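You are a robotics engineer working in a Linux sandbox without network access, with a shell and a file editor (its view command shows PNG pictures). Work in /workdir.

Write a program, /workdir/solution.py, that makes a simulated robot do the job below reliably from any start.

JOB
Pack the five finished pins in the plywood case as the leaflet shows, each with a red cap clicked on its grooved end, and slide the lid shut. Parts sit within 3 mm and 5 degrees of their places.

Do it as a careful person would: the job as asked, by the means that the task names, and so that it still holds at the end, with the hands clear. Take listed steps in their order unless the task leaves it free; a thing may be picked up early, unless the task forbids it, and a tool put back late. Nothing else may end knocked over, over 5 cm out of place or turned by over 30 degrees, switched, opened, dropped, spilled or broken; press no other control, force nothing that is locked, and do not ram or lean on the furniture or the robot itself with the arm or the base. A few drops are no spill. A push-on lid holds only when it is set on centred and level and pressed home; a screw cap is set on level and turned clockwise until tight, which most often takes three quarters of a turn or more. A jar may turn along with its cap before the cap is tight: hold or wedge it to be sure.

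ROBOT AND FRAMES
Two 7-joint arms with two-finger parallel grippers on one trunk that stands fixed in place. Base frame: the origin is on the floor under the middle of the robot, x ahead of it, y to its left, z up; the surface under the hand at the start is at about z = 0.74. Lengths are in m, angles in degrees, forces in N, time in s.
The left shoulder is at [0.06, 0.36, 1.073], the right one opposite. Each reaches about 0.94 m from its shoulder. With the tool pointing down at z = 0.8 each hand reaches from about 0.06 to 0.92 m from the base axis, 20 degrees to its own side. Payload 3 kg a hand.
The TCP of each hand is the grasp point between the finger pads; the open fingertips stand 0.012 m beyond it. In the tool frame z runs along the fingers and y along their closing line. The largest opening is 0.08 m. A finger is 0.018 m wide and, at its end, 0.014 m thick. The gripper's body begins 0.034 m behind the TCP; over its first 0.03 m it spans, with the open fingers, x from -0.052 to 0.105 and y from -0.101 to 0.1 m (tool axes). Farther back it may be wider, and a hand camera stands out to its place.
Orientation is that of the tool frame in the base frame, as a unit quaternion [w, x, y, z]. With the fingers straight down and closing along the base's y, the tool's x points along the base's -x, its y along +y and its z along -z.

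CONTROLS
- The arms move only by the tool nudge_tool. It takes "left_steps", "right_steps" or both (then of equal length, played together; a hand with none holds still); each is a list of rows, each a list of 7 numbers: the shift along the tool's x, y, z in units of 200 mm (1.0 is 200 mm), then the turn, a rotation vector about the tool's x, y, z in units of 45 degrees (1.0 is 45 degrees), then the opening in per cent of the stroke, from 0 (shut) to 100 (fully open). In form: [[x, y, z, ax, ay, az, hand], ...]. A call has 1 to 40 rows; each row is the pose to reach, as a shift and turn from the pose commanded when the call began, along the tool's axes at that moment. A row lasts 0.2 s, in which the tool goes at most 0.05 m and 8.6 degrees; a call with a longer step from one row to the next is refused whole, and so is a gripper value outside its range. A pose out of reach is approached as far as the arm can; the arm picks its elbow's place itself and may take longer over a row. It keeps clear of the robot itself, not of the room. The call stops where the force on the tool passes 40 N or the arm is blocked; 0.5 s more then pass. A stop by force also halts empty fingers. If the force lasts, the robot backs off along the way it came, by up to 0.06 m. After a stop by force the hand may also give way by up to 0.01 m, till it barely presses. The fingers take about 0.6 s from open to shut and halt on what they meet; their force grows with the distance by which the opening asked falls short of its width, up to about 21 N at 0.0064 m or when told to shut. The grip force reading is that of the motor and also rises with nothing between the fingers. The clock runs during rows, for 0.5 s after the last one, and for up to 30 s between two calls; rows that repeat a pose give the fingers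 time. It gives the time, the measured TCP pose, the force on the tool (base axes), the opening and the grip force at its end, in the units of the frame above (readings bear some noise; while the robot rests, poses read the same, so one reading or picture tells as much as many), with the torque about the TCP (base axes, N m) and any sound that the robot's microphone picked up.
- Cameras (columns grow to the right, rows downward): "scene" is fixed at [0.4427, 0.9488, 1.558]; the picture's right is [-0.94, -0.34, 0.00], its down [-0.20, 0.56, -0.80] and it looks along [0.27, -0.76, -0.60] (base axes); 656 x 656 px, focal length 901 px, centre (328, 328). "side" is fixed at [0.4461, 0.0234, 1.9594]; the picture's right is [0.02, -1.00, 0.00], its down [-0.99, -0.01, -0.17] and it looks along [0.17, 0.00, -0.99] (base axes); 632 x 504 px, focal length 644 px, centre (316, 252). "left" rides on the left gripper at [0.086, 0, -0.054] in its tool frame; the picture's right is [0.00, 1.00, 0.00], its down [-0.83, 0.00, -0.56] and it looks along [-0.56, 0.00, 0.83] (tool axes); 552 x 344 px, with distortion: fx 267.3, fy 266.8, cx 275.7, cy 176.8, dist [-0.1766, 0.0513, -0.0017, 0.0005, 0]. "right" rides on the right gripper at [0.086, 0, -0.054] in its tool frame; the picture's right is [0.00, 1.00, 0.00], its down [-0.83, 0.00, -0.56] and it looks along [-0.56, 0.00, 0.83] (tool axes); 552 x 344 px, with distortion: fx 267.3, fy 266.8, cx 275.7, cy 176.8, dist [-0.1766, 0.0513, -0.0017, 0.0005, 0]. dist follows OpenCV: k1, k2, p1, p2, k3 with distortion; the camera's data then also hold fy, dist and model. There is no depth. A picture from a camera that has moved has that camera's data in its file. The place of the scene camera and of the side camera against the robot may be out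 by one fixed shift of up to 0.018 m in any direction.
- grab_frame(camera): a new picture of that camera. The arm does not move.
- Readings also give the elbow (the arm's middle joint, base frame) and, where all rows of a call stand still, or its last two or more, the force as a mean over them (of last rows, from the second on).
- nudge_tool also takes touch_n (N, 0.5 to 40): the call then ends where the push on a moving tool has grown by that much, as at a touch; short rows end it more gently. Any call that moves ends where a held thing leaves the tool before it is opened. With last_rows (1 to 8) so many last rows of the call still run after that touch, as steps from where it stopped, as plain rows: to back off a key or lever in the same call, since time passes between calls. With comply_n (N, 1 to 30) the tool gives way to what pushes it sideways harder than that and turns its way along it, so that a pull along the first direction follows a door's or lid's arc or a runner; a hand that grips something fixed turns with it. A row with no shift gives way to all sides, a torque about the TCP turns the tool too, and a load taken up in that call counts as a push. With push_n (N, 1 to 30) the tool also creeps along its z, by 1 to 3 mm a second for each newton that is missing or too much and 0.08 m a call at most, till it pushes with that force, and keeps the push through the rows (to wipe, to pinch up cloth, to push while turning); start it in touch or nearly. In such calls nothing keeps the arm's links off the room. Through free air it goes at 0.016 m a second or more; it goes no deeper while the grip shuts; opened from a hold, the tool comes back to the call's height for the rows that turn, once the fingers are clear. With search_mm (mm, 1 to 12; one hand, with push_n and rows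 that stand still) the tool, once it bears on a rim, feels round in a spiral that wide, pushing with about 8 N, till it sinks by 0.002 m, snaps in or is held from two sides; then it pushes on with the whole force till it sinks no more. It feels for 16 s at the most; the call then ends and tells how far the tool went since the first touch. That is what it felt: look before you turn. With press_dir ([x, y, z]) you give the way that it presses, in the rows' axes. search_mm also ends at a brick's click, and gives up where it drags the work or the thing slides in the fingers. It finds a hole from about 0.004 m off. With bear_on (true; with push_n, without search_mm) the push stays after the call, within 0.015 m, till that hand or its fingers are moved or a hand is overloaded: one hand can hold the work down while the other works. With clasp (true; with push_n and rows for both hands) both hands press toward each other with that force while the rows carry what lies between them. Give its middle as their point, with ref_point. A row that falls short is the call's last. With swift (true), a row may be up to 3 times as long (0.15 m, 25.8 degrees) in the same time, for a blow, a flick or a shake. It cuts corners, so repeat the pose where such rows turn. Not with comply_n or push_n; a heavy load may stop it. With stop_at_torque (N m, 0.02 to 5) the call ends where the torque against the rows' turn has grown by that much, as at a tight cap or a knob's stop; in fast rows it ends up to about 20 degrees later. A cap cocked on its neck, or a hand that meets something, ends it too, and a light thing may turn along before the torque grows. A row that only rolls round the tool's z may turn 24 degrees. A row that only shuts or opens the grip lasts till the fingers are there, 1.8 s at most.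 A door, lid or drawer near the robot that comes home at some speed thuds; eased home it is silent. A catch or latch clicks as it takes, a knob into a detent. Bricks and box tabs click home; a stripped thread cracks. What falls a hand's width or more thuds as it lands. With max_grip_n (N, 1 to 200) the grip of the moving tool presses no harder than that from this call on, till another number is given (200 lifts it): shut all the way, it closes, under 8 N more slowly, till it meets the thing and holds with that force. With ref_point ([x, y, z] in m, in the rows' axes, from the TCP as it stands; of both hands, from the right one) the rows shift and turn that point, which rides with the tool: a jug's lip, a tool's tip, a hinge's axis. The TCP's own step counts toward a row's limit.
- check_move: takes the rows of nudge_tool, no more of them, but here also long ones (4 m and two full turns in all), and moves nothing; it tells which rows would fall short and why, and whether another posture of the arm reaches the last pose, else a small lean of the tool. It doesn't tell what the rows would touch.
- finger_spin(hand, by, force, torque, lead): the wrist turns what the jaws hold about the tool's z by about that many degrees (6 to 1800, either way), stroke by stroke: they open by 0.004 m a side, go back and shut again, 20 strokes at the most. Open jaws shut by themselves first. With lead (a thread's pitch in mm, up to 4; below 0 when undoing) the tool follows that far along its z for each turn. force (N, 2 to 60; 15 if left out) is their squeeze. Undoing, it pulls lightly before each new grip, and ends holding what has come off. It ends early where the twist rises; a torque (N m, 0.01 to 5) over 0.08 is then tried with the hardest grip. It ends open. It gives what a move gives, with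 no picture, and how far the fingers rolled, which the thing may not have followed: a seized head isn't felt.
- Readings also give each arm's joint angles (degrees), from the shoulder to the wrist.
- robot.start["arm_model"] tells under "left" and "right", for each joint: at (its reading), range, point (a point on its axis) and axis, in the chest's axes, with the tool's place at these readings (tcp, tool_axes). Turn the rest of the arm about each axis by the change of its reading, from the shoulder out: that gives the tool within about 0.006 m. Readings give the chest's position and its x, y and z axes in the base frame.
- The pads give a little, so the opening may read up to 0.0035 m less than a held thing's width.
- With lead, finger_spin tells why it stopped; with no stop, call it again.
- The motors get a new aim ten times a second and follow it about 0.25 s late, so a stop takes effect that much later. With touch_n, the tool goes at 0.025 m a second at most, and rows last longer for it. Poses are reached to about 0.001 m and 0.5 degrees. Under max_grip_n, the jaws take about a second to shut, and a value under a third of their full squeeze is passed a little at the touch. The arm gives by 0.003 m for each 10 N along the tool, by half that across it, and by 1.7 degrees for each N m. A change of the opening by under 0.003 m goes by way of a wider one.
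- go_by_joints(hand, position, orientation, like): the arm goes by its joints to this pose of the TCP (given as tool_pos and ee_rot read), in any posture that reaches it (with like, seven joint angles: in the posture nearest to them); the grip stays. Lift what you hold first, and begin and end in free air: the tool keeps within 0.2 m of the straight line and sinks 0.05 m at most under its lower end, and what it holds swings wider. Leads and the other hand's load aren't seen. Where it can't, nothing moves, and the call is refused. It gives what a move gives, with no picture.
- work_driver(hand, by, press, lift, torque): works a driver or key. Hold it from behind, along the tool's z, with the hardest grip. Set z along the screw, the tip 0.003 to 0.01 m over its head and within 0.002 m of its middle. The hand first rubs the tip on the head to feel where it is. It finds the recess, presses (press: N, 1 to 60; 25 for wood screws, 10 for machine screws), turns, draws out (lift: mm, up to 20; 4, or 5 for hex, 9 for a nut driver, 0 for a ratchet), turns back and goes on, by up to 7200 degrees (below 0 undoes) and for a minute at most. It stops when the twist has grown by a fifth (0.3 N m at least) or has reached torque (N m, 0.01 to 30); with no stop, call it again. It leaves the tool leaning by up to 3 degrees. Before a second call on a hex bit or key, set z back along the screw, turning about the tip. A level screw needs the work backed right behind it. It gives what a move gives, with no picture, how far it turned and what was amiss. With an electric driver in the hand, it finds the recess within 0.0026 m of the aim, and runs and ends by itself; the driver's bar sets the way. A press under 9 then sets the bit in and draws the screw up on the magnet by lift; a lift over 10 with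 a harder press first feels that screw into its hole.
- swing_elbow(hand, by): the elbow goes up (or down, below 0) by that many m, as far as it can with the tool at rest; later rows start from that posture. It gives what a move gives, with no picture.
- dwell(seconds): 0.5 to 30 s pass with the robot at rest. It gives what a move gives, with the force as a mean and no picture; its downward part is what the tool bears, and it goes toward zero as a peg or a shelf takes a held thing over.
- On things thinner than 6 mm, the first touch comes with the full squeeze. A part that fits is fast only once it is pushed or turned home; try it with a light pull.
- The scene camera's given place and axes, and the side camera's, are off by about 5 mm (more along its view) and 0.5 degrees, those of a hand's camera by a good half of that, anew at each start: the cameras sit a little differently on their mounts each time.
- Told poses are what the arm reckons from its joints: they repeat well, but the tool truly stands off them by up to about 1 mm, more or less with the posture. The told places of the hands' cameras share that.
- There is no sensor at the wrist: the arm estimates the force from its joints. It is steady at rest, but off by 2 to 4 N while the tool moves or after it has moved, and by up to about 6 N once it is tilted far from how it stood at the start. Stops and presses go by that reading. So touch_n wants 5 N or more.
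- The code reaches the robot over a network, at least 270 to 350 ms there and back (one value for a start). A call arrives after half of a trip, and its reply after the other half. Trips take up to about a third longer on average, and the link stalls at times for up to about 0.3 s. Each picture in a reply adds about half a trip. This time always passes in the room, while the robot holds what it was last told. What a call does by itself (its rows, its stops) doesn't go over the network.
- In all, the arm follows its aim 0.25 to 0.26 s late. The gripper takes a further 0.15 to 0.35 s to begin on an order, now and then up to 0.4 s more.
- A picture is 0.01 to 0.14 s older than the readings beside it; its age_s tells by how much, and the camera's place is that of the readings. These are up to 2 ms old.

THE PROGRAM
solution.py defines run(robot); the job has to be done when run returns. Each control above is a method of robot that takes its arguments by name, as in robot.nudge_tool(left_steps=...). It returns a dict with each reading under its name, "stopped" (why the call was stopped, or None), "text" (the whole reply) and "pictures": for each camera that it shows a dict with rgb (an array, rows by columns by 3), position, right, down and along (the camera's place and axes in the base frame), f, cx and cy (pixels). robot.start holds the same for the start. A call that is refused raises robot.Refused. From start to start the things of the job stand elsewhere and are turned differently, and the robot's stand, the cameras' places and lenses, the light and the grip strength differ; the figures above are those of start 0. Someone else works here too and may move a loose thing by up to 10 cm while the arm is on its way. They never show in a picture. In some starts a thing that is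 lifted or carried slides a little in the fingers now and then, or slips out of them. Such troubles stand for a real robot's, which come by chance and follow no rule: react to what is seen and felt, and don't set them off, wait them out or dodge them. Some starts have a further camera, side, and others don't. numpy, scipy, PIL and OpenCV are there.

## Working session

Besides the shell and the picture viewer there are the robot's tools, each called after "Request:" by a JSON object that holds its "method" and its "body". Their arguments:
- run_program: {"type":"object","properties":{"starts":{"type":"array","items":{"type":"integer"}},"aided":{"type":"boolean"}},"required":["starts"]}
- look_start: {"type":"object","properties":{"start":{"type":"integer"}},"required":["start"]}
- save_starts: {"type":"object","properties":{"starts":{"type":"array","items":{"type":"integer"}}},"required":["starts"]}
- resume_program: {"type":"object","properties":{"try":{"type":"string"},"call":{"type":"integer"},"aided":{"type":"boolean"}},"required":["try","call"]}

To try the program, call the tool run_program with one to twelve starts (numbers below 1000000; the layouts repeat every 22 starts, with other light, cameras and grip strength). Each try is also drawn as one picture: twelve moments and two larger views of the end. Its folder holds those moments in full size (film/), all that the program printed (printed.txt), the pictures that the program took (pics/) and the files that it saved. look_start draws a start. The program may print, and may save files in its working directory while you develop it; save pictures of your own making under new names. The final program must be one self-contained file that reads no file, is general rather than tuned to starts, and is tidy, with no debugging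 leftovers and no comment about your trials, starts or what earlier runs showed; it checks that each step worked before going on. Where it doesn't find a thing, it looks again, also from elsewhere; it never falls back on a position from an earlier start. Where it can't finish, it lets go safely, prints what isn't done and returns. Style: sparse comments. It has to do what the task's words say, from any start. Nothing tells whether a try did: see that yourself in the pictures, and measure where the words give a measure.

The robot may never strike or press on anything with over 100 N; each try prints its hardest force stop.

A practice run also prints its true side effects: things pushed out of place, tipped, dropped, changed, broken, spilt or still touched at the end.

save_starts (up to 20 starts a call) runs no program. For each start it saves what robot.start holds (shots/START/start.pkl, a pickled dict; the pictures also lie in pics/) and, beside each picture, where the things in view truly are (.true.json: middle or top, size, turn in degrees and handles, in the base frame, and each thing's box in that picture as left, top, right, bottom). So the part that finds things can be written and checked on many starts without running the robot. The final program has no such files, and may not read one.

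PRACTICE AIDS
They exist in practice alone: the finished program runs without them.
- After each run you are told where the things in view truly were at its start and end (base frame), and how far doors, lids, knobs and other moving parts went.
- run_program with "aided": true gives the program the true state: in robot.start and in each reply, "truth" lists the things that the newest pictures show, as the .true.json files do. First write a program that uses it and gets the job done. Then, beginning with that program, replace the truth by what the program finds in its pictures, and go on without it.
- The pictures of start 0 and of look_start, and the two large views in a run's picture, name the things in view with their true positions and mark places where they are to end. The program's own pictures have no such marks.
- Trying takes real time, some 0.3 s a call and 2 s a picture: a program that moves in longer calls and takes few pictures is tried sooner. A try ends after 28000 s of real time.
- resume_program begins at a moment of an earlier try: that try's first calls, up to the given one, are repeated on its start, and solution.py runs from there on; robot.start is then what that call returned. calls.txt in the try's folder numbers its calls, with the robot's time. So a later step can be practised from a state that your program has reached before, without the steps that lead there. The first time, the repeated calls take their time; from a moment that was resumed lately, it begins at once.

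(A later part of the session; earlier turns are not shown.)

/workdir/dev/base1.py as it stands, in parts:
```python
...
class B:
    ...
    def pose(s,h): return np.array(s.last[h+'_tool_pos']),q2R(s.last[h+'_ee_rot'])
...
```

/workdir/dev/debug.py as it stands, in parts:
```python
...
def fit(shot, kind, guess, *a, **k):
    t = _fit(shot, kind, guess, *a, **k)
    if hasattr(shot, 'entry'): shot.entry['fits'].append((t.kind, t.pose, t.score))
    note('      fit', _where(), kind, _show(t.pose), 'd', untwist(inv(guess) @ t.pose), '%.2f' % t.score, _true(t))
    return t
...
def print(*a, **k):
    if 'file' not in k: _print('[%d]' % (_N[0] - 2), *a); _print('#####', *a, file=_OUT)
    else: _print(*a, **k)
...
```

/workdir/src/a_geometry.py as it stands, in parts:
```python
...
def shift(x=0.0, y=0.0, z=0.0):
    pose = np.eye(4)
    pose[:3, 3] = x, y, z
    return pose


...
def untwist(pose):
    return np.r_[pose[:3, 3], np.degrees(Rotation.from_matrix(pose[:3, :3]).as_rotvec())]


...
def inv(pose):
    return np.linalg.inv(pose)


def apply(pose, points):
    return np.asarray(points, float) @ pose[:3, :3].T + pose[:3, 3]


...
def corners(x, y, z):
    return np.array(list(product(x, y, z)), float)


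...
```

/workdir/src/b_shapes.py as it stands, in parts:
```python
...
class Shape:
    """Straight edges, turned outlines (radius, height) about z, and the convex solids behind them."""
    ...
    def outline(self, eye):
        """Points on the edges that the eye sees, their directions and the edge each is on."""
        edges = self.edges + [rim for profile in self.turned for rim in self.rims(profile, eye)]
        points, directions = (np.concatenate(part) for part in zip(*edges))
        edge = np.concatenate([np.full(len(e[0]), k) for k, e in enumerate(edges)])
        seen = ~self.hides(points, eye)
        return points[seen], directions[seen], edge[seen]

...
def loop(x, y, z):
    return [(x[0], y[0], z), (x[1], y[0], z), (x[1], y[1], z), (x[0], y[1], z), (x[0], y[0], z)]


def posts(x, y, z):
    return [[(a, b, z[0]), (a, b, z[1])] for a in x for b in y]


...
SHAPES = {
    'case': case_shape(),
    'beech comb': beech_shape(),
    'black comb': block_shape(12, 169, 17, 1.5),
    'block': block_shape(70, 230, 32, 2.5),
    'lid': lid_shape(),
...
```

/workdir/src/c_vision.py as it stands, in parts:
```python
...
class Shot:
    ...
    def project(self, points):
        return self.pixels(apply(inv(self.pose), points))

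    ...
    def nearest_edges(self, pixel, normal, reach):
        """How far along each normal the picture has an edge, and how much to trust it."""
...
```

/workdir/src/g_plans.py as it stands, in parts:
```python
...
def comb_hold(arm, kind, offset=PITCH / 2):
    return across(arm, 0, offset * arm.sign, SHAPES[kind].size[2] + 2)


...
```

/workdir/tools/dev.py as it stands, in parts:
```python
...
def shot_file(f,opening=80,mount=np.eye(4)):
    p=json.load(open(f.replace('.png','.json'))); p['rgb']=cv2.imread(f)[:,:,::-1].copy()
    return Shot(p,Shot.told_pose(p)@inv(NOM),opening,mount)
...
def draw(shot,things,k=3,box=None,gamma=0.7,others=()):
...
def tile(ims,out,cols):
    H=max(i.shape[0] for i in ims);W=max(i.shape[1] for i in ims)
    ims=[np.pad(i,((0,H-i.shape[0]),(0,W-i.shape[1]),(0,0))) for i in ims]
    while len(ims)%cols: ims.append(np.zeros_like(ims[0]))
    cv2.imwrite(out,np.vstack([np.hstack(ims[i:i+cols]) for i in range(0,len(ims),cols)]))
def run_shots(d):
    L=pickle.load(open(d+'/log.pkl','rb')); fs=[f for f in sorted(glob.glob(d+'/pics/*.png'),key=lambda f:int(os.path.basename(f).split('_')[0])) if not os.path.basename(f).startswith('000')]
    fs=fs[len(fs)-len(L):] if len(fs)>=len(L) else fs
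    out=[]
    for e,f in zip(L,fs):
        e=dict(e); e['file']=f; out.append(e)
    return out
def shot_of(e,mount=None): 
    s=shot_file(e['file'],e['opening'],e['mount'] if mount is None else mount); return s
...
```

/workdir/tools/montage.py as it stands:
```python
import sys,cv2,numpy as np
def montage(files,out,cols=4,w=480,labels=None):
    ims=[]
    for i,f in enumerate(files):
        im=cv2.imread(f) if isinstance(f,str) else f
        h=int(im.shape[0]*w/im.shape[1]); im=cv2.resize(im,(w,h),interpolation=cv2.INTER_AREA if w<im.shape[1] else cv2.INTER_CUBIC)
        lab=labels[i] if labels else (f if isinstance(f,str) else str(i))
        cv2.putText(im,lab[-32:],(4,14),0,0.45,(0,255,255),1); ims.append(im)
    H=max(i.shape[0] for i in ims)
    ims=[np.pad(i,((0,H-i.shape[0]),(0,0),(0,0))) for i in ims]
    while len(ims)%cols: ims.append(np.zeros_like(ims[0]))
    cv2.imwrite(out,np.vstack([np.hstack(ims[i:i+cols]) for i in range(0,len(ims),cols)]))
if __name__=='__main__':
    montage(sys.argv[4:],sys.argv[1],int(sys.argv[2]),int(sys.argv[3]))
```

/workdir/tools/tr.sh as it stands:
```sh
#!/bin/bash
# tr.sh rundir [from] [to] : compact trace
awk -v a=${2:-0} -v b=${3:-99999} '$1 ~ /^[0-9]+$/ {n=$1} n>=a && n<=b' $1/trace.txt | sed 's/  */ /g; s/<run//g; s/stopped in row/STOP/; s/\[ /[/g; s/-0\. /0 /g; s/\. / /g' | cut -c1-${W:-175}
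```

View /workdir/view/a.png

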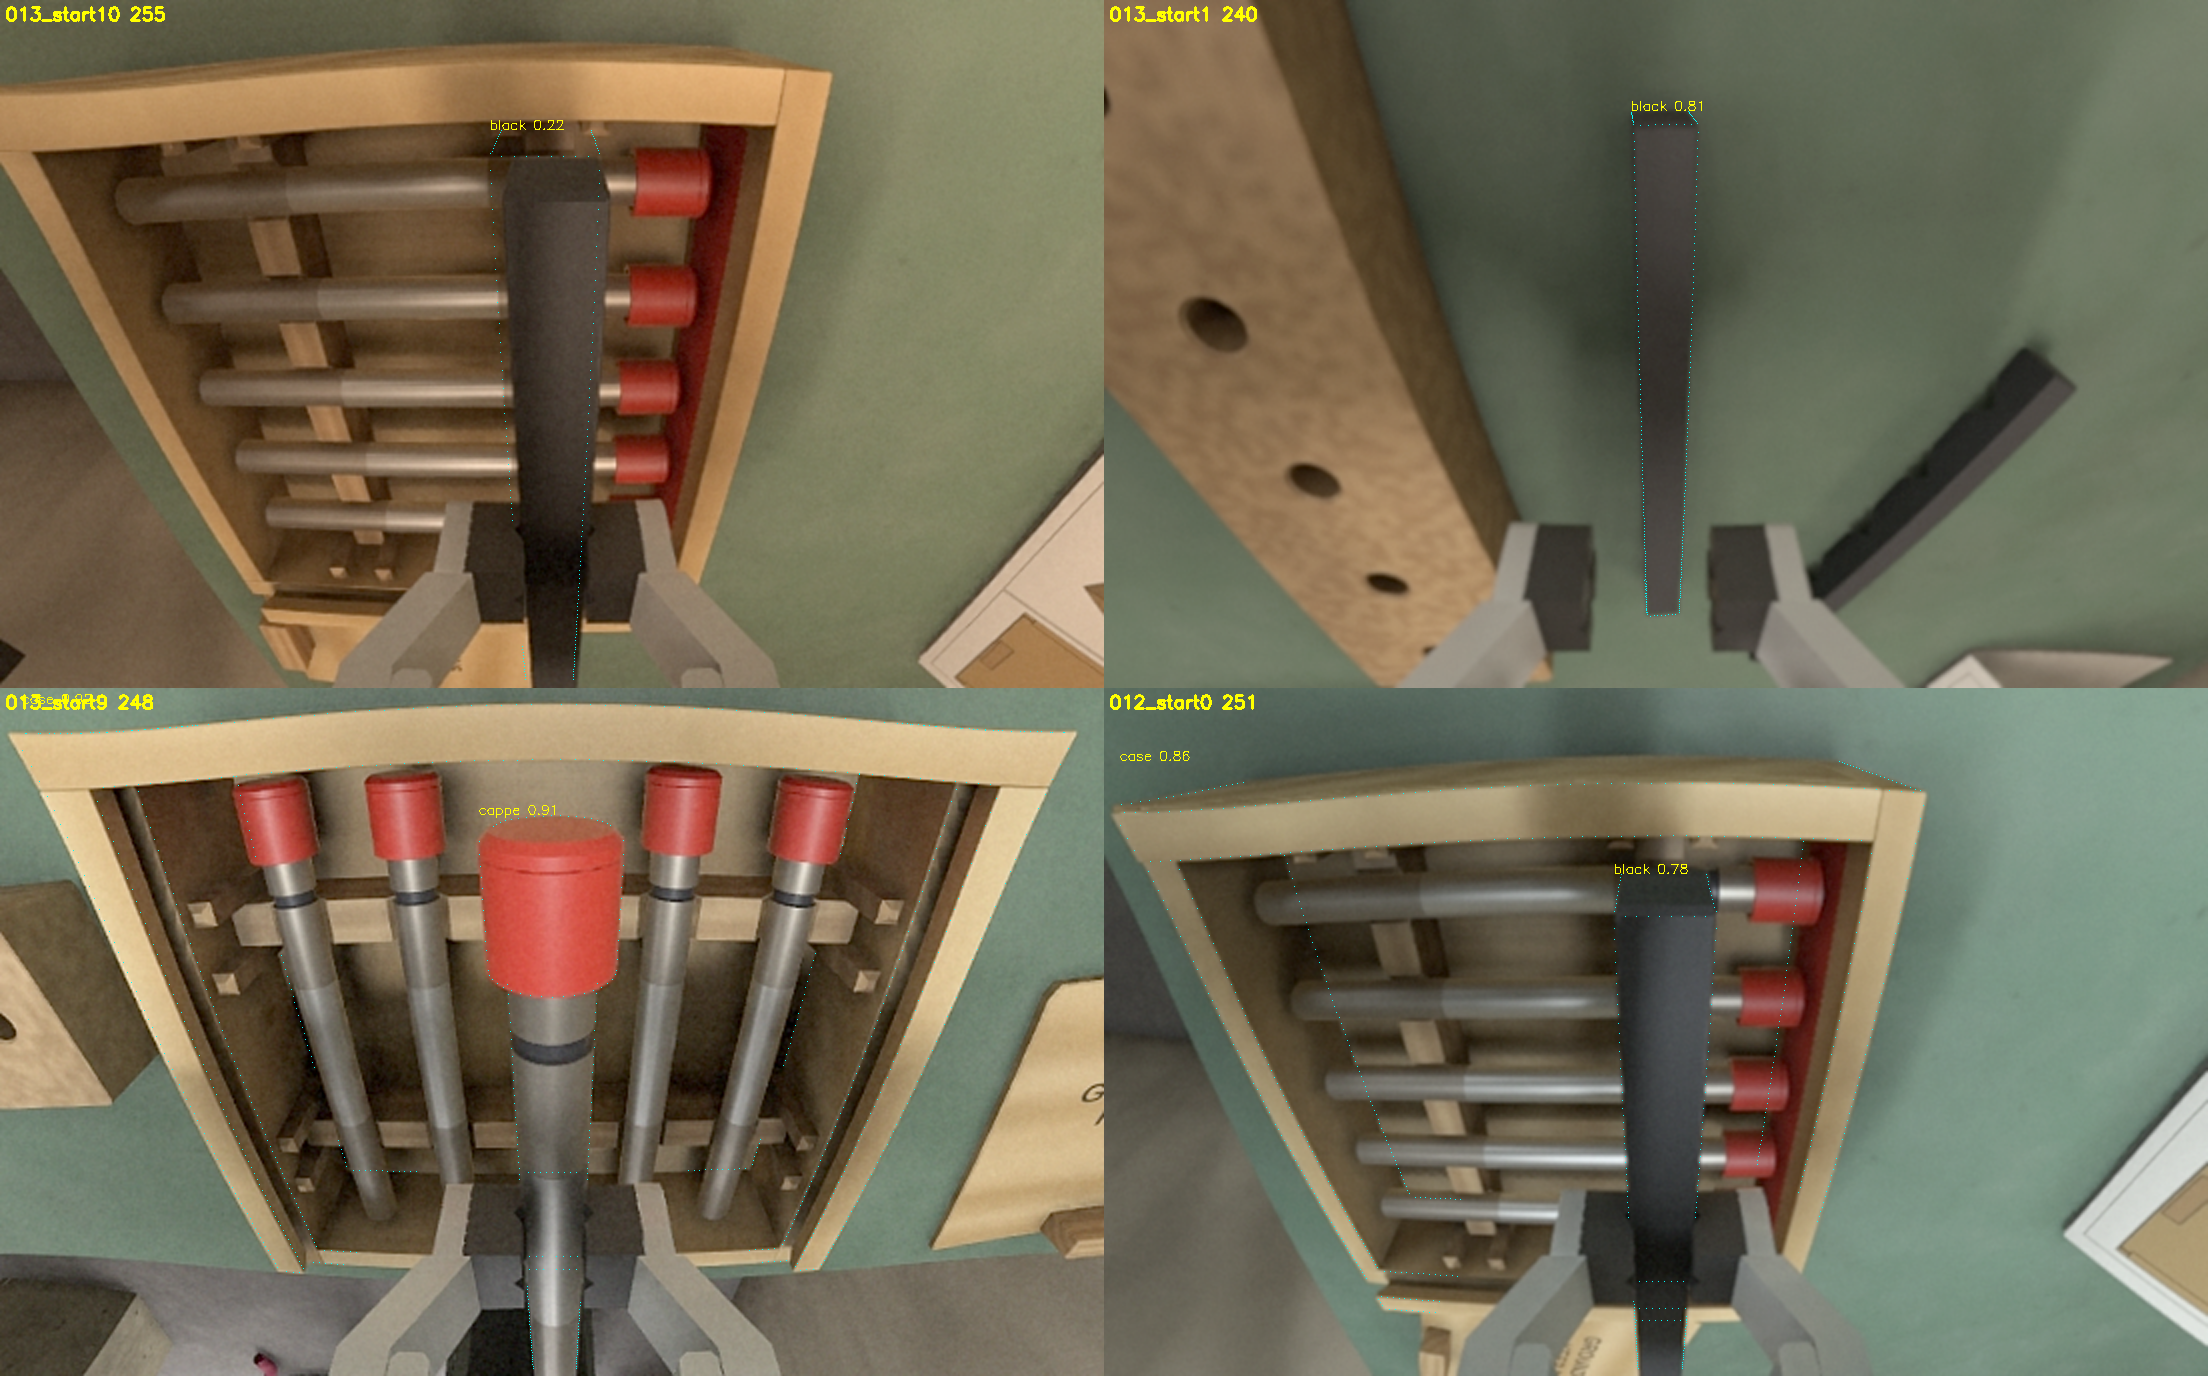

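```bash
cd /workdir && cat > /tmp/f1.py <<'EOF'
from dev import *
ims=[]
for n,h in ((0,'left'),(3,'right'),(10,'left'),(7,'right')):
    s=shot_file(f'/workdir/shots/{n}/pics/000_{h}.png')
    k=6
    im=cv2.resize((255*(s.lens['rgb'][:,:,::-1]/255.)**0.7).astype(np.uint8),None,fx=k,fy=k,interpolation=cv2.INTER_CUBIC)
    for sg in (-1,1):
        P=[(9,sg*y,z) for y in (40,44,48,54) for z in (12,0,-6)]+[(-9,sg*40,z) for z in (12,0,-6)]
        for q in s.project(apply(s.tool,P)): cv2.circle(im,tuple(int(z) for z in ((q+0.5)*k-0.5).round()),2,(255,255,0),-1)
    ims.append(np.hstack([im[235*k:,90*k:200*k],im[235*k:,352*k:462*k]]))
tile(ims,'/workdir/view/a.png',2)
EOF
ls shots/0 shots/0/pics; ./py /tmp/f1.py
```

```text
shots/0:
pics
start.pkl

shots/0/pics:
000_left.json
000_left.png
000_left.true.json
000_right.json
000_right.png
000_right.true.json
000_scene.json
000_scene.png
000_scene.true.json
000_side.json
000_side.png
000_side.true.json
```

View /workdir/view/a.png

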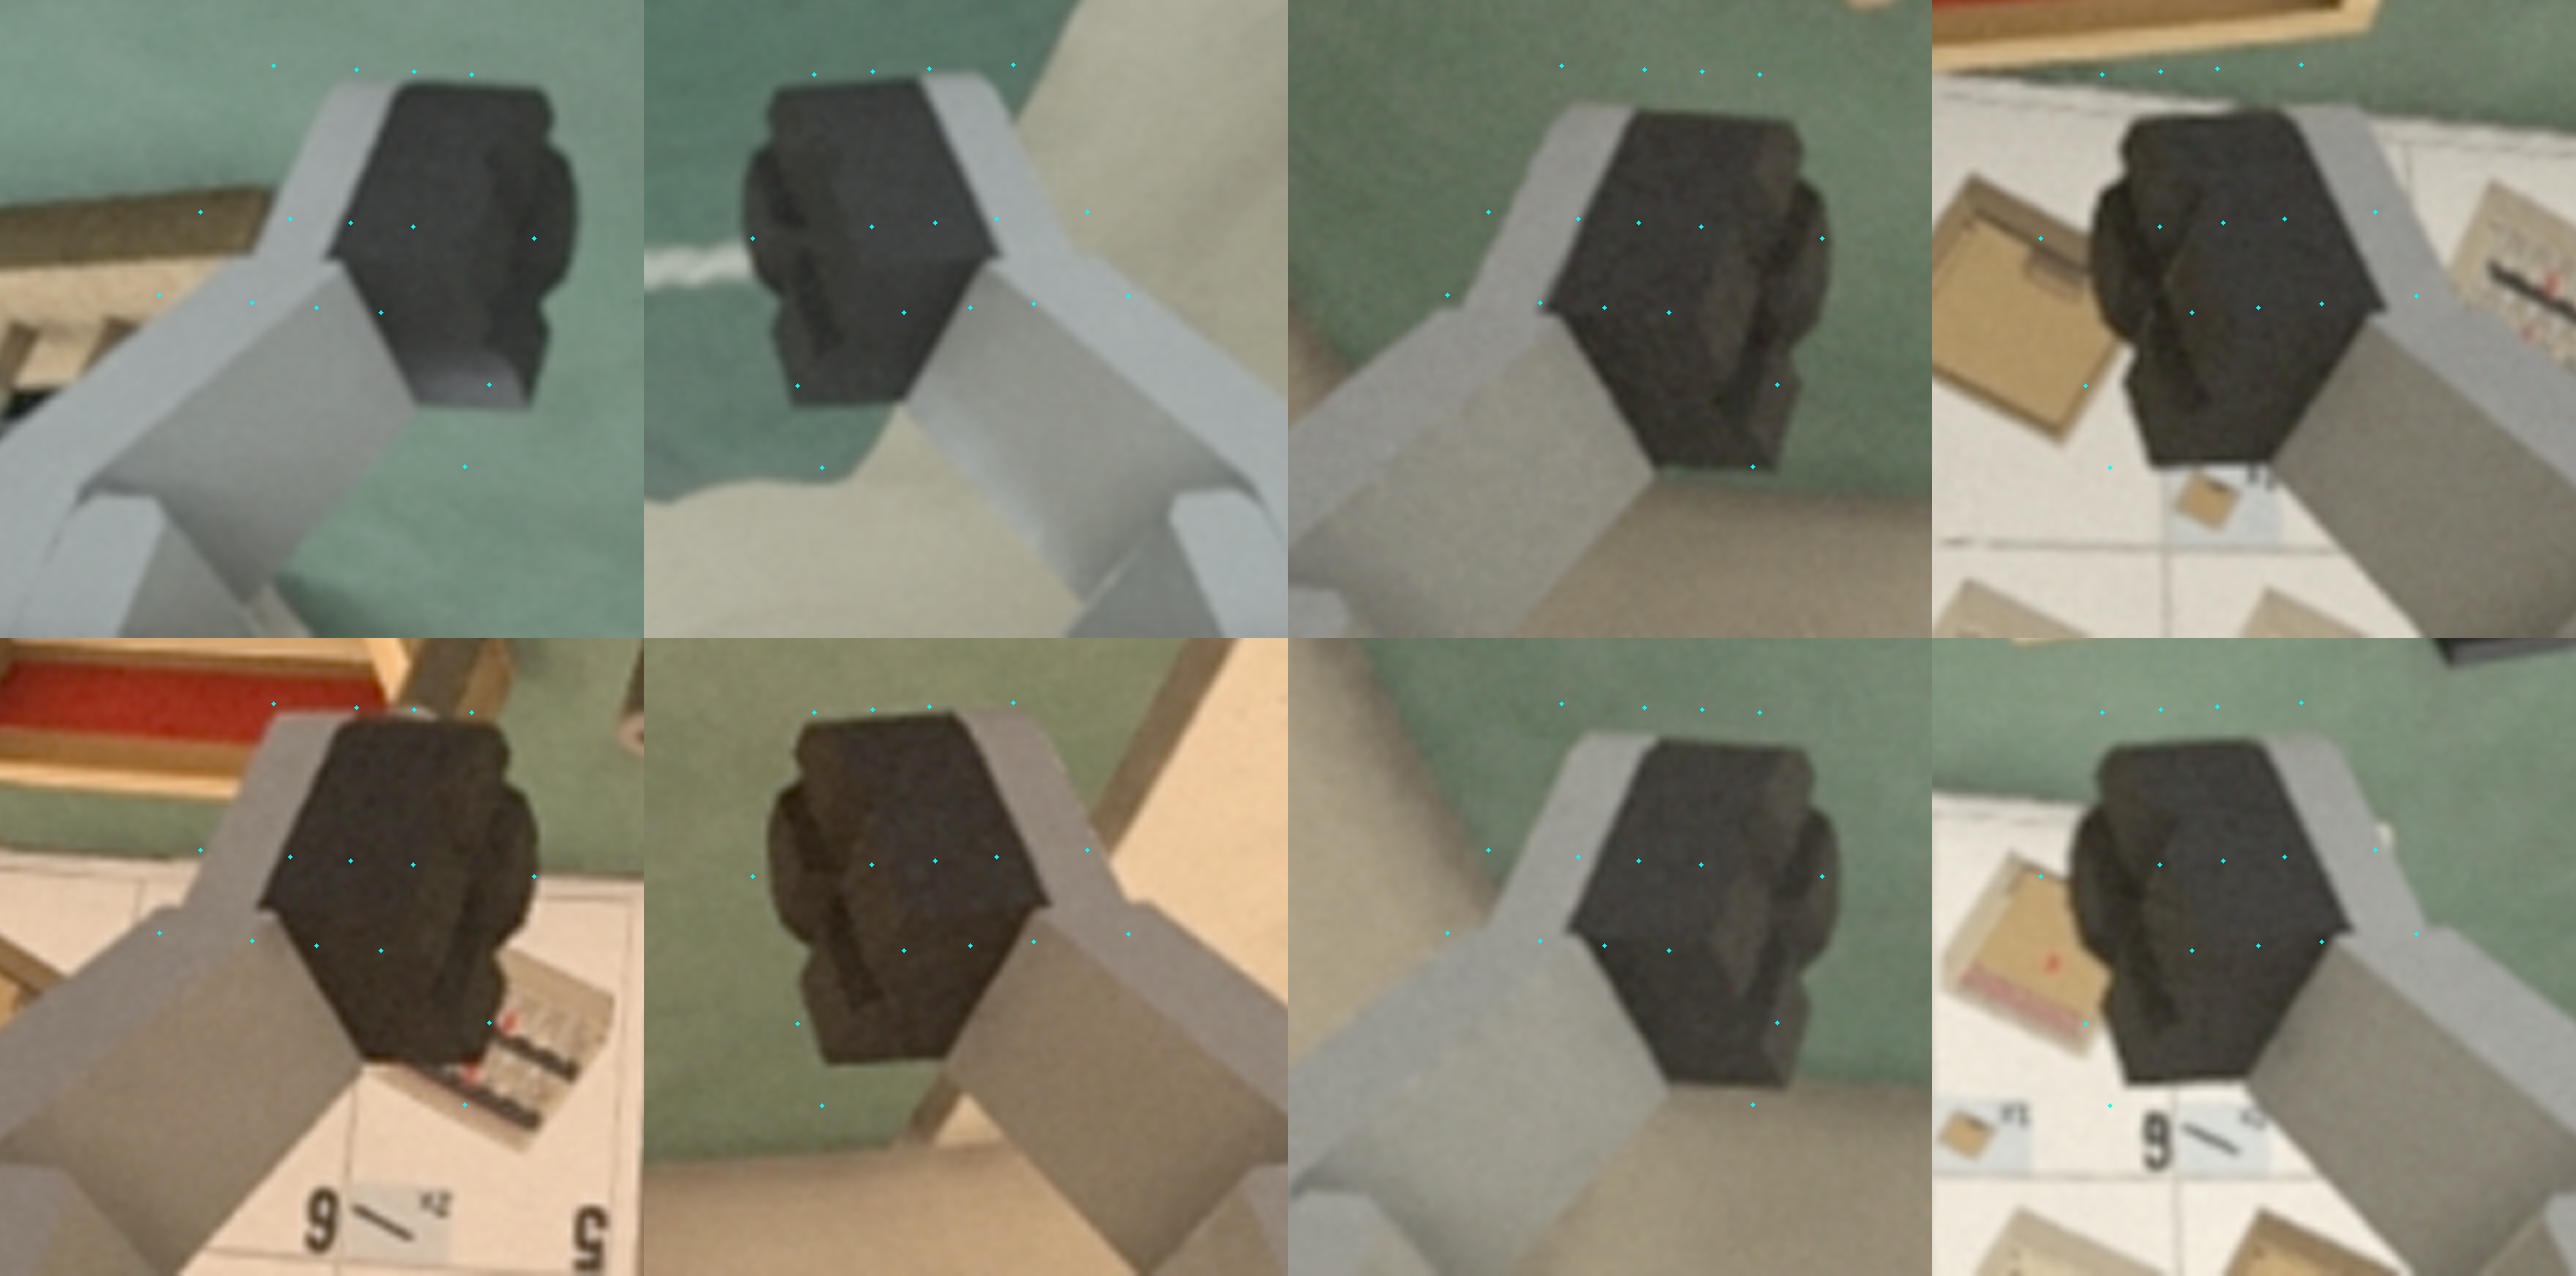

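```bash
cd /workdir && cat > /tmp/f2.py <<'EOF'
from dev import *
def pads(g):
    zt,yb,zb,yc,zc=g
    lines=[]
    for s in (-1,1):
        lines+=[[(9,s*41.5,zt),(9,s*(yb-1),zt)],[(9,s*yb,zt-1.5),(9,s*yb,zb+1)],[(7,s*yc,zb),(-8,s*yc,zb)],[(-9,s*41,zc),(-9,s*(yc-1),zc)]]
    return Shape((0,0,0),[corners((0,1),(0,1),(-200,-199))],lines,spacing=0.8)
shots=[shot_file(f'/workdir/shots/{n}/pics/000_{h}.png') for n in range(40) for h in ('left','right')]
for s in shots: s.fingers=[]
g=np.array([10,49.5,-5,49,-5.])
for it in range(4):
    SHAPES['pads']=S=pads(g); D=[];R=[];sc=[]
    for s in shots:
        t=fit(s,'pads',s.tool,(5,5,5,.01,.01,.01),(6,6,7,0,0,0)); D.append(untwist(inv(s.tool)@t.pose)[:3]); sc.append(t.score)
        _,px,n,e,_=s.outline(S,t.pose,()); off,tr=s.nearest_edges(px,n,2)
        # residual per geometry parameter
        J=[]
        for k in range(5):
            g2=g.copy(); g2[k]+=1e-3; S2=pads(g2)
            p2=np.concatenate([a for a,b in S2.edges]); p1=np.concatenate([a for a,b in S.edges])
            if len(p2)!=len(p1): g2[k]-=2e-3; p2=np.concatenate([a for a,b in pads(g2).edges]); p2=2*p1-p2
            J.append(((s.project(apply(t.pose,p2))-s.project(apply(t.pose,p1)))*n).sum(1)/1e-3)
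        mv=((s.project(apply(t.pose,p1))-s.project(apply(s.tool,p1)))*n).sum(1)
        R.append((np.array(J).T,off,mv,tr))
    D=np.array(D); J,off,mv,tr=(np.concatenate(p) for p in zip(*R)); w=tr*(np.abs(off)<1.5)
    d=np.linalg.lstsq(J*w[:,None],(off+mv)*w,rcond=None)[0]
    print(g,'mean',D.mean(0),'sd',D.std(0),'score',np.percentile(sc,[0,10,50]),'res',np.sqrt((w*off**2).sum()/w.sum()),'step',d); g=g+d
print(np.abs(D).max(0))
tile([draw(s,[fit(s,'pads',s.tool,(5,5,5,.01,.01,.01),(6,6,7,0,0,0))],4,box=(80,235,472,344)) for s in [shots[i] for i in np.argsort(sc)[:4]]],'/workdir/view/a.png',1)
EOF
./py /tmp/f2.py
```

```text
[10.  49.5 -5.  49.  -5. ] mean [-0.26  0.19 -0.17] sd [2.19 1.56 3.07] score [0.95 0.98 1.  ] res 0.40128943517181265 step [ -0.65  -0.07 -48.1  -48.82  -0.66]Traceback (most recent call last):
  File "/tmp/f2.py", line 22, in <module>
    J.append(((s.project(apply(t.pose,p2))-s.project(apply(t.pose,p1)))*n).sum(1)/1e-3)
              ~~~~~~~~~~~~~~~~~~~~~~~~~~~~~~~~~~~~~~~~~~~~~~~~~~~~~~~~~^~
ValueError: operands could not be broadcast together with shapes (304,2) (197,2) 
```

View /workdir/view/a.png

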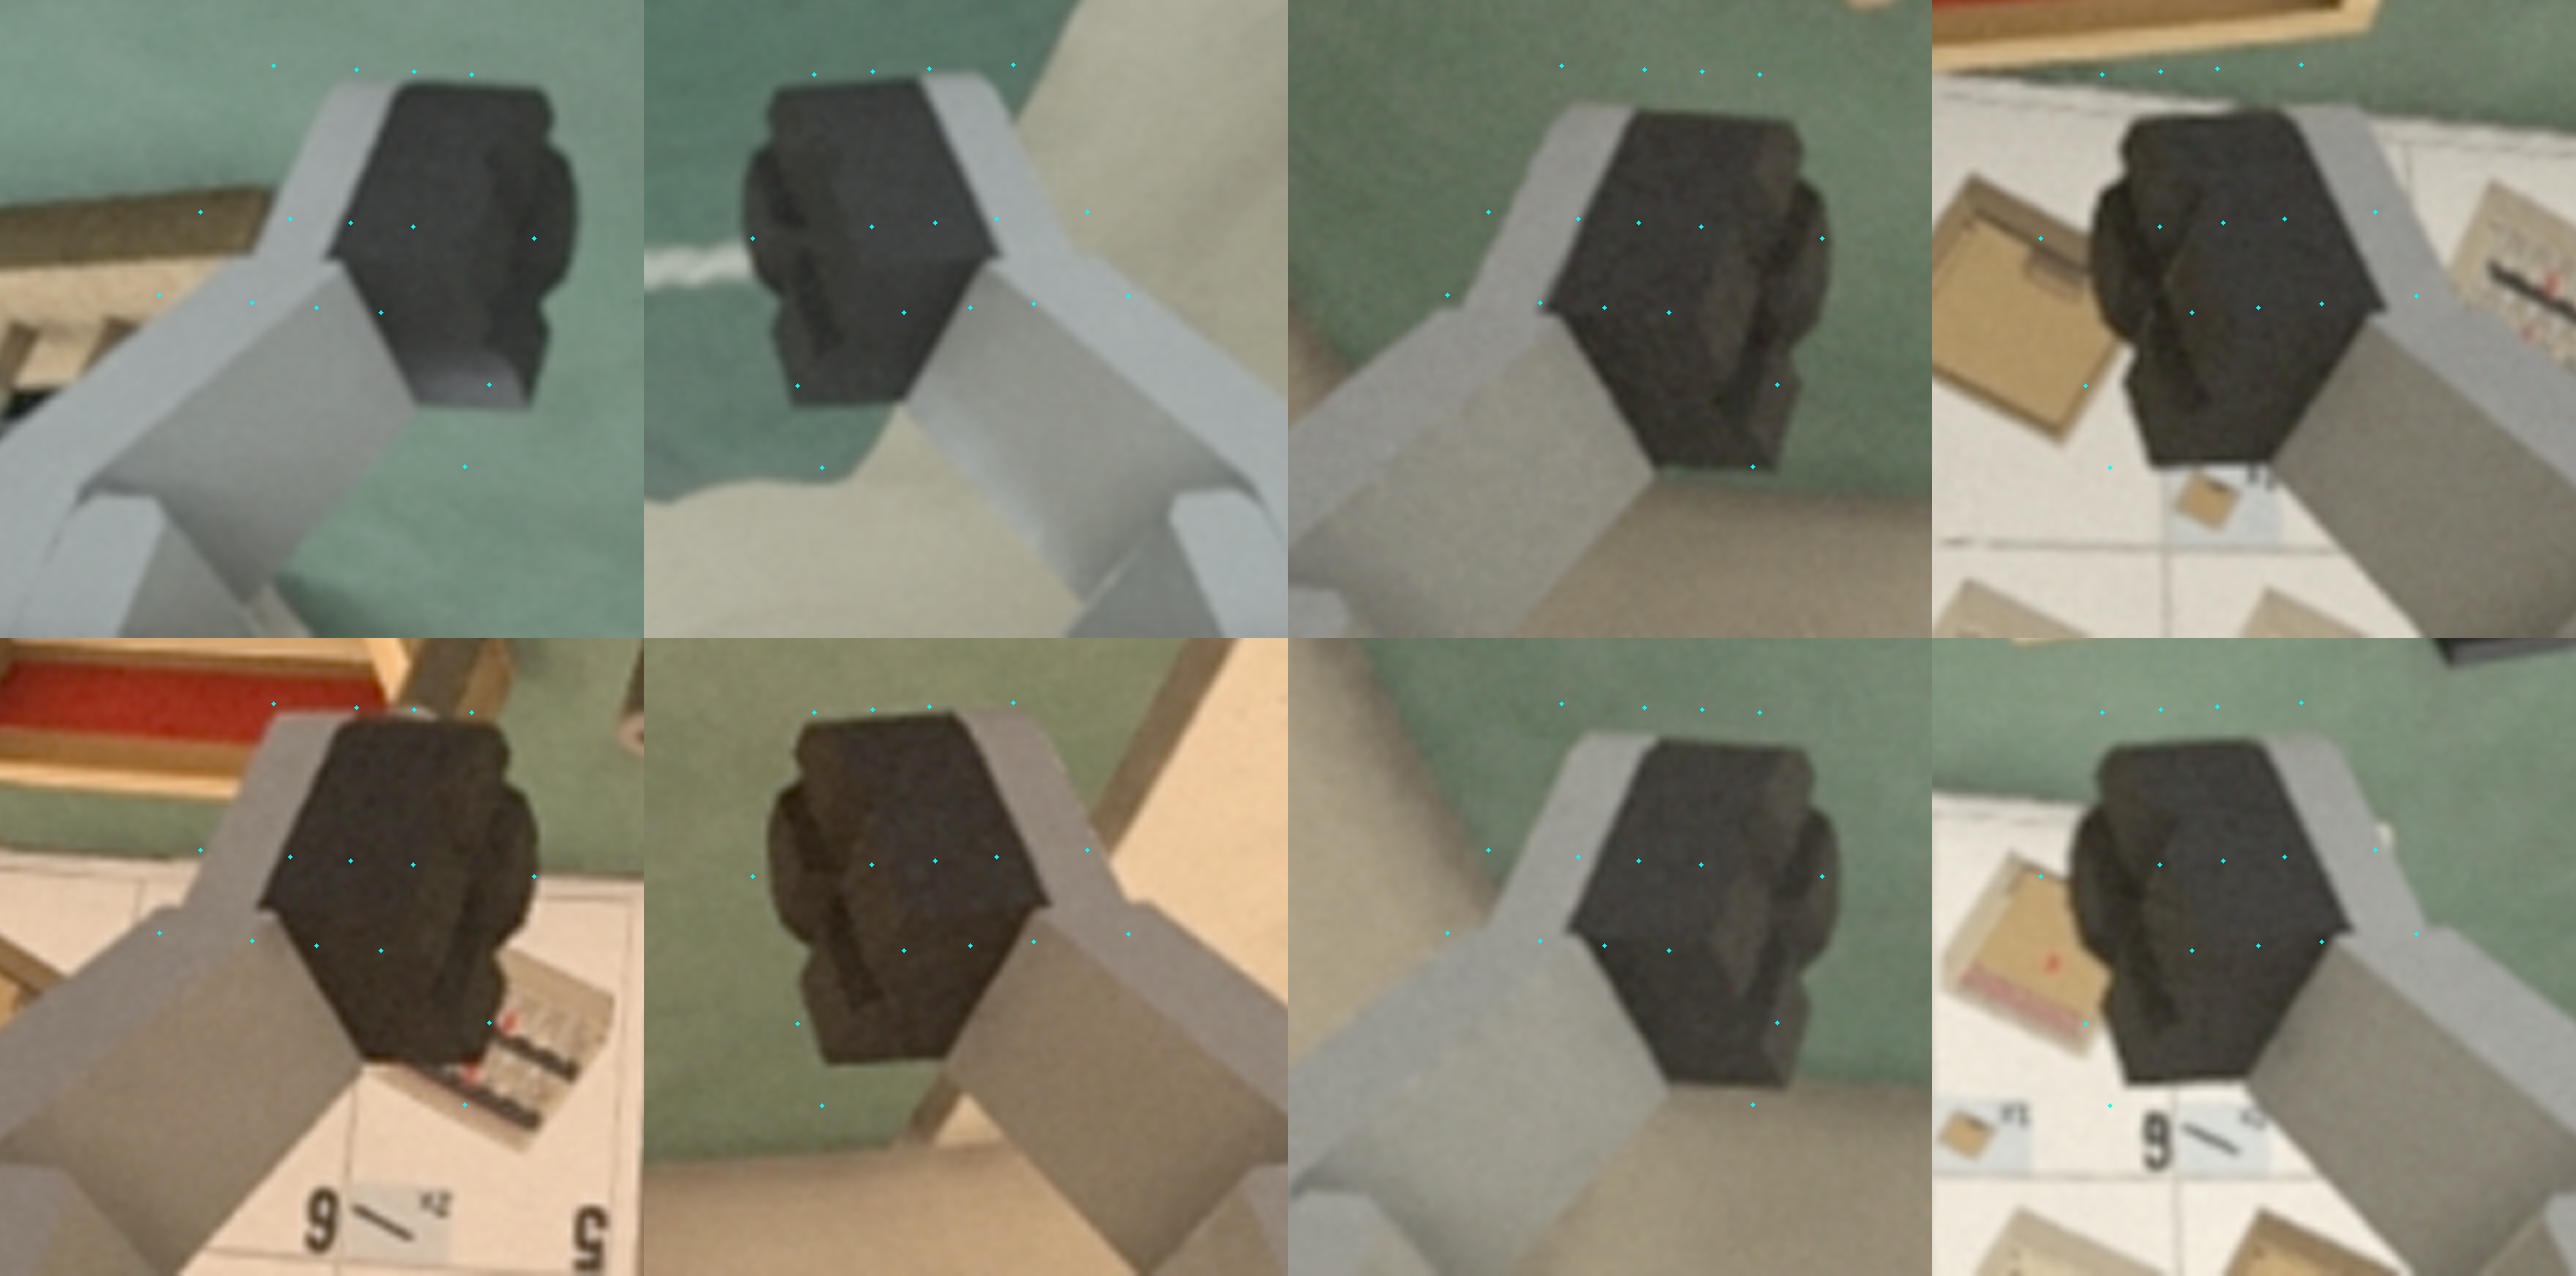

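```bash
cd /workdir && sed -i 's/zt,yb,zb,yc,zc=g/zt,yb,zb,yc=g; zc=zb/; s/g=np.array(\[10,49.5,-5,49,-5.\])/g=np.array([9.35,49.45,-5.6,48.5])/; s/for k in range(5)/for k in range(4)/' /tmp/f2.py && cat >> /tmp/f2.py <<'EOF'
# against the case-based calibrations
D=[]
for d in ['012_start0','013_start1','013_start9','013_start10','013_start17']:
    E=run_shots('/workdir/runs/'+d)
    for side in ('left','right'):
        e=[e for e in E if e['side']==side and e['opening']>79 and not np.allclose(e['mount'],np.eye(4))]
        if not e: 
            e=[dict([e for e in E if e['side']==side][0],mount=[e for e in E if e['side']==side][-1]['mount'])]
        s=shot_of(e[0]); s.fingers=[]
        t=fit(s,'pads',s.tool,(5,5,5,.01,.01,.01),(6,6,7,0,0,0)); D.append(untwist(inv(s.tool)@t.pose)[:3]); print(d,side,untwist(e[0]['mount']),D[-1],round(t.score,2))
print(np.mean(D,0),np.std(D,0))
EOF
./py /tmp/f2.py
```

```text
[ 9.35 49.45 -5.6  48.5 ] mean [-0.06  0.19  0.01] sd [2.19 1.55 3.04] score [0.94 0.99 1.  ] res 0.33383097449467397 step [ 0.   -0.01 -0.52 -0.42]
[ 9.35 49.44 -6.12 48.08] mean [-0.03  0.19  0.13] sd [2.17 1.54 3.02] score [0.92 0.96 0.99] res 0.47846937274072737 step [-0.03 -0.   -0.25 -0.27]
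[ 9.32 49.43 -6.37 47.81] mean [-0.02  0.19  0.11] sd [2.18 1.54 3.01] score [0.89 0.91 0.95] res 0.3505113697230968 step [ 0.03  0.   -1.67 -1.71]
[ 9.35 49.43 -8.04 46.1 ] mean [-0.04  0.19  0.06] sd [2.17 1.52 2.91] score [0.76 0.79 0.82] res 0.3827275208729066 step [-0.03  0.01 -2.68 -2.73]
[5.41 3.38 7.53]
012_start0 left [-1.22 -0.36 -7.77  0.06  0.11 -0.1 ] [-0.72  0.37  0.39] 0.81
012_start0 right [ 0.23  1.32 -5.09 -0.05  0.52  0.06] [-0.23  0.38 -0.94] 0.84
013_start1 left [ 1.18 -1.15  4.09  0.09  0.13  0.05] [-0.22  0.59  0.2 ] 0.8
013_start1 right [-1.97  0.54 -1.44  0.03 -0.08  0.11] [-0.21  0.26 -0.61] 0.83
013_start9 left [-0.36  2.49 -0.23 -0.09 -0.05 -0.09] [-0.67  0.17  0.28] 0.81
013_start9 right [-0.81  4.56 -5.52  0.17  0.14 -0.03] [-0.44  0.72 -1.09] 0.82
013_start10 left [-0.21  1.45 -1.45 -0.18 -0.05  0.03] [-0.34  0.37 -0.34] 0.85
013_start10 right [ 3.14 -0.22  0.47  0.03  0.14  0.18] [-0.31  0.31 -1.35] 0.8
013_start17 left [-0.04 -2.78  1.2  -0.16  0.19 -0.12] [-0.53  0.03  0.19] 0.8
013_start17 right [ 1.09  3.2  -2.53 -0.33  0.11  0.03] [-0.6   0.18 -1.39] 0.8
[-0.43  0.34 -0.46] [0.18 0.19 0.67]
```

```bash
cd /workdir && cat > /tmp/f3.py <<'EOF'
from dev import *
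def pad(zt=9.35,yb=9.45,zb=-5.2,yc=9.0,zc=-5.6):
    return Shape((0,0,0),[corners((0,1),(0,1),(-200,-199))],[[(9,1.5,zt),(9,yb-1,zt)],[(9,yb,zt-1.5),(9,yb,-4)],[(7,yc,zb),(-8,yc,zb)],[(-9,1,zc),(-9,yc-1,zc)]],spacing=0.8)
def pads(w):
    S=pad(); o=[]
    for s in (1,-1): o+=[((p+[0,w/2,0])*[1,s,1],d*[1,s,1]) for p,d in S.edges]
    S.edges=o; return S
for d in ['012_start0','013_start10','013_start17']:
    E=run_shots('/workdir/runs/'+d)
    for e in E:
        if np.allclose(e['mount'],np.eye(4)) or e['side']!='left' or e['n']%3==0: continue
        s=shot_of(e); s.fingers=[]; SHAPES['pads']=pads(e['opening'])
        t=fit(s,'pads',s.tool,(.3,3,.3,.01,.01,.01),(0,2,0,0,0,0))
        print(d,e['n'],e['where'][:22],'w %.1f'%e['opening'],untwist(inv(s.tool)@t.pose)[:3],round(t.score,2))
EOF
./py /tmp/f3.py | awk '{print $1,$2,$3,$5,$6,$7,$8,$9,$10,$11}' | sed 's/01._start//' | awk 'NR%2==0' | head -70
```

```text
0 91 draw_pin<pack_pin<run 36.5 [0.01 0.08 0.06] 0.84  
0 106 check_packed<pack_pin< 15.2 [-0. 0.3 0.11] 0.83  
0 136 pack_pin<run<run 11.2 [-0.02 0.38 0.08] 0.8  
0 160 draw_pin<pack_pin<run 35.5 [-0.01 0.12 0.04] 0.87  
0 175 check_packed<pack_pin< 15.5 [0.07 0.17 0.13] 0.71  
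0 205 pack_pin<run<run 11.5 [0.09 0.2 0.15] 0.81  
0 245 confirm<grasp<take 21.3 [0.01 0.14 0.08] 0.82  
0 259 check_packed<pack_comb 19.5 [0.03 0.07 0.1 ] 0.85 
0 268 confirm<grasp<take 20.8 [-0. 0.12 0.07] 0.87  
10 85 draw_pin<pack_pin<run 35.9 [-0.25 0.35 -0.17] 0.93  
10 103 check_packed<pack_pin< 15.2 [-0.13 0.37 -0.11] 0.92  
10 133 pack_pin<run<run 11.0 [-0.08 0.36 -0.09] 0.87  
10 142 confirm<grasp<take 38.2 [-0.25 0.39 -0.23] 0.99  
10 161 draw_pin<pack_pin<run 36.3 [-0.29 0.33 -0.19] 0.95  
10 176 check_packed<pack_pin< 15.2 [-0.1 0.37 -0.07] 0.91  
10 184 cap_pin<run<run 16.5 [-0.18 0.39 -0.25] 0.95  
10 205 pack_pin<run<run 11.2 [-0.1 0.38 -0.1 ] 0.83 
10 214 confirm<grasp<take 38.2 [-0.2 0.41 -0.19] 0.98  
10 232 draw_pin<pack_pin<run 36.5 [-0.25 0.32 -0.13] 0.89  
10 247 check_packed<pack_pin< 15.2 [-0.12 0.36 -0.1 ] 0.87 
10 265 pack_comb<run<run 11.2 [-0.17 0.36 -0.27] 0.92  
10 283 view<survey<regroup 11.2 [-0.12 0.37 -0.2 ] 0.92 
10 295 pack_comb<run<run 11.2 [-0.15 0.36 -0.24] 0.93  
17 11 view<survey<find_parts 79.9 [-0.2 0.07 -0.04] 1.0  
17 73 confirm<grasp<take 37.7 [-0.16 0.05 -0.04] 1.0  
17 89 draw_pin<pack_pin<run 36.0 [-0.19 0.07 -0.05] 0.97  
17 104 check_packed<pack_pin< 14.9 [-0.05 0.18 -0.07] 0.87  
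17 112 cap_pin<run<run 16.1 [-0.14 0.06 -0.1 ] 0.95 
17 131 pack_pin<run<run 10.8 [-0.11 0.08 -0.15] 0.78  
17 139 confirm<grasp<take 37.9 [-0.16 0.13 -0.06] 0.99  
17 158 draw_pin<pack_pin<run 36.2 [-0.13 -0.07 -0.1 ] 0.95 
17 179 view<survey<regroup 11.0 [-0.11 0.08 -0.09] 0.95  
17 200 view<survey<regroup 11.0 [-0.13 0.08 -0.12] 0.94  
17 205 pack_pin<run<run 11.0 [-0.12 0.1 -0.1 ] 0.89 
17 220 view<survey<regroup 11.0 [-0.12 0.08 -0.1 ] 0.96 
17 233 confirm<grasp<take 37.9 [-0.13 0.1 -0.07] 1.0  
17 248 draw_pin<pack_pin<run 36.0 [-0.06 -0.18 -0.07] 0.92  
17 266 confirm<grasp<take 37.9 [-0.16 0.01 -0.05] 0.98  
17 284 draw_pin<pack_pin<run 36.2 [-0.19 0.04 -0.02] 0.95  
17 301 check_packed<pack_pin< 14.9 [-0.1 0.09 -0.08] 0.82  
17 338 view<survey<regroup 79.9 [-0.19 0.08 -0.05] 1.0  
17 349 view<survey<regroup 79.9 [-0.19 0.07 -0.05] 1.0  
17 371 view<survey<regroup 79.9 [-0.21 0.05 -0.05] 1.0  
```

```bash
cd /workdir && W=230 tools/tr.sh runs/013_start10 249 256; cat > /tmp/f4.py <<'EOF'
from dev import *
x,y=(-6,6),(-84.5,84.5)
SHAPES['black comb']=Shape((12,169,17),[corners(x,y,(0,17))],[loop(x,y,17)]+posts(x,y,(0,17))+[[(-6,e,0),(6,e,0)] for e in y],spacing=1.0)
class A: sign=1
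ims=[]
for d,n in (('013_start10',255),('012_start0',251),('012_start0',277)):
    E={e['n']:e for e in run_shots('/workdir/runs/'+d)}; e=E[min(E,key=lambda m:abs(m-n))]; s=shot_of(e)
    grip=inv(comb_hold(A,'black comb')); g=s.tool@grip
    t=fit(s,'black comb',g,(1,4,1,3,.5,1),(1,4,0,3,0,1),pivot=inv(grip)[:3,3])
    P=shift(*inv(grip)[:3,3]); print(e['n'],e['where'],untwist(inv(g@P)@t.pose@P),t.score)
    ims.append(draw(s,[t],3,box=(220,50,330,344)))
tile(ims,'/workdir/view/a.png',3)
EOF
./py /tmp/f4.py
```

```text
249 LOOK l confirm<grasp<take drift [1.1 -0.4 -0.1]
 fit confirm<grasp<take black comb [824.1 241.4 0 0 0 19.5] d [1 0.4 0 0 0 -0.1] 0.88 ERR [1.1 1.4 0.5] tilt 0 yaw 0.5
250 523.7 l grasp<take<fetch [820.1 255.7 47.2] yaw -70.5 [0.1 0.1] w 32.1 F [0.1 0 0.2] q 5 62 4 63 -5 55 -60 
251 525.8 l grasp<take<fetch [818.6 256.1 19.4] yaw -70.5 [0.1 0.1] w 32.1 F [-0.3 -0.6 1.9] q 5 65 4 62 -5 53 -60 
252 527.3 l set_jaws<close_on<grasp [818.5 256.1 19.3] yaw -70.5 [0.1 0.1] w 11.2 F [-0.9 -0.8 1.5] q 5 65 4 62 -5 53 -60 
253 529.1 l take<fetch<pack_comb [818.2 256.5 59.2] yaw -70.5 [0.1 0.1] w 11.2 F [-1.1 0.8 0.4] q 6 60 3 65 -3 55 -61 
254 532.6 l travel<go<pack_comb [726.9 -31.2 102 ] yaw -89.6 [-0.2 -0.4] w 11.2 F [-0.4 0.2 0.3] q 25 58 9 63 -9 59 -55 
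255 LOOK l pack_comb drift [1.7 -1 -0.4]
 fit check_load<pack_comb black comb [726.1 -42.9 83.6 -1 -0.4 0.4] d [0 2.6 0.1 -0.8 0 0 ] 0.22 ERR [-0.9 5.2 0.1] tilt 1 yaw 0.4
##### Setback: the black comb is not to be seen in the fingers.
256 535.1 l regroup [727.1 -31.3 200.2] yaw -89.6 [-0.2 -0.4] w 11.2 F [-0.2 -0.4 0.3] q 24 51 10 61 -8 68 -56 
255 pack_comb<run<run [ 0.38 -1.18  0.08  0.26  0.06 -0.1 ] 0.8114763398858331
251 pack_comb<run<run [ 0.24  0.61  0.74  0.49 -0.03  0.11] 0.7613693301422626
274 pack_comb<run<run [ 0.28 -0.43  0.11 -0.08 -0.07 -0.1 ] 0.7990658538310349
```

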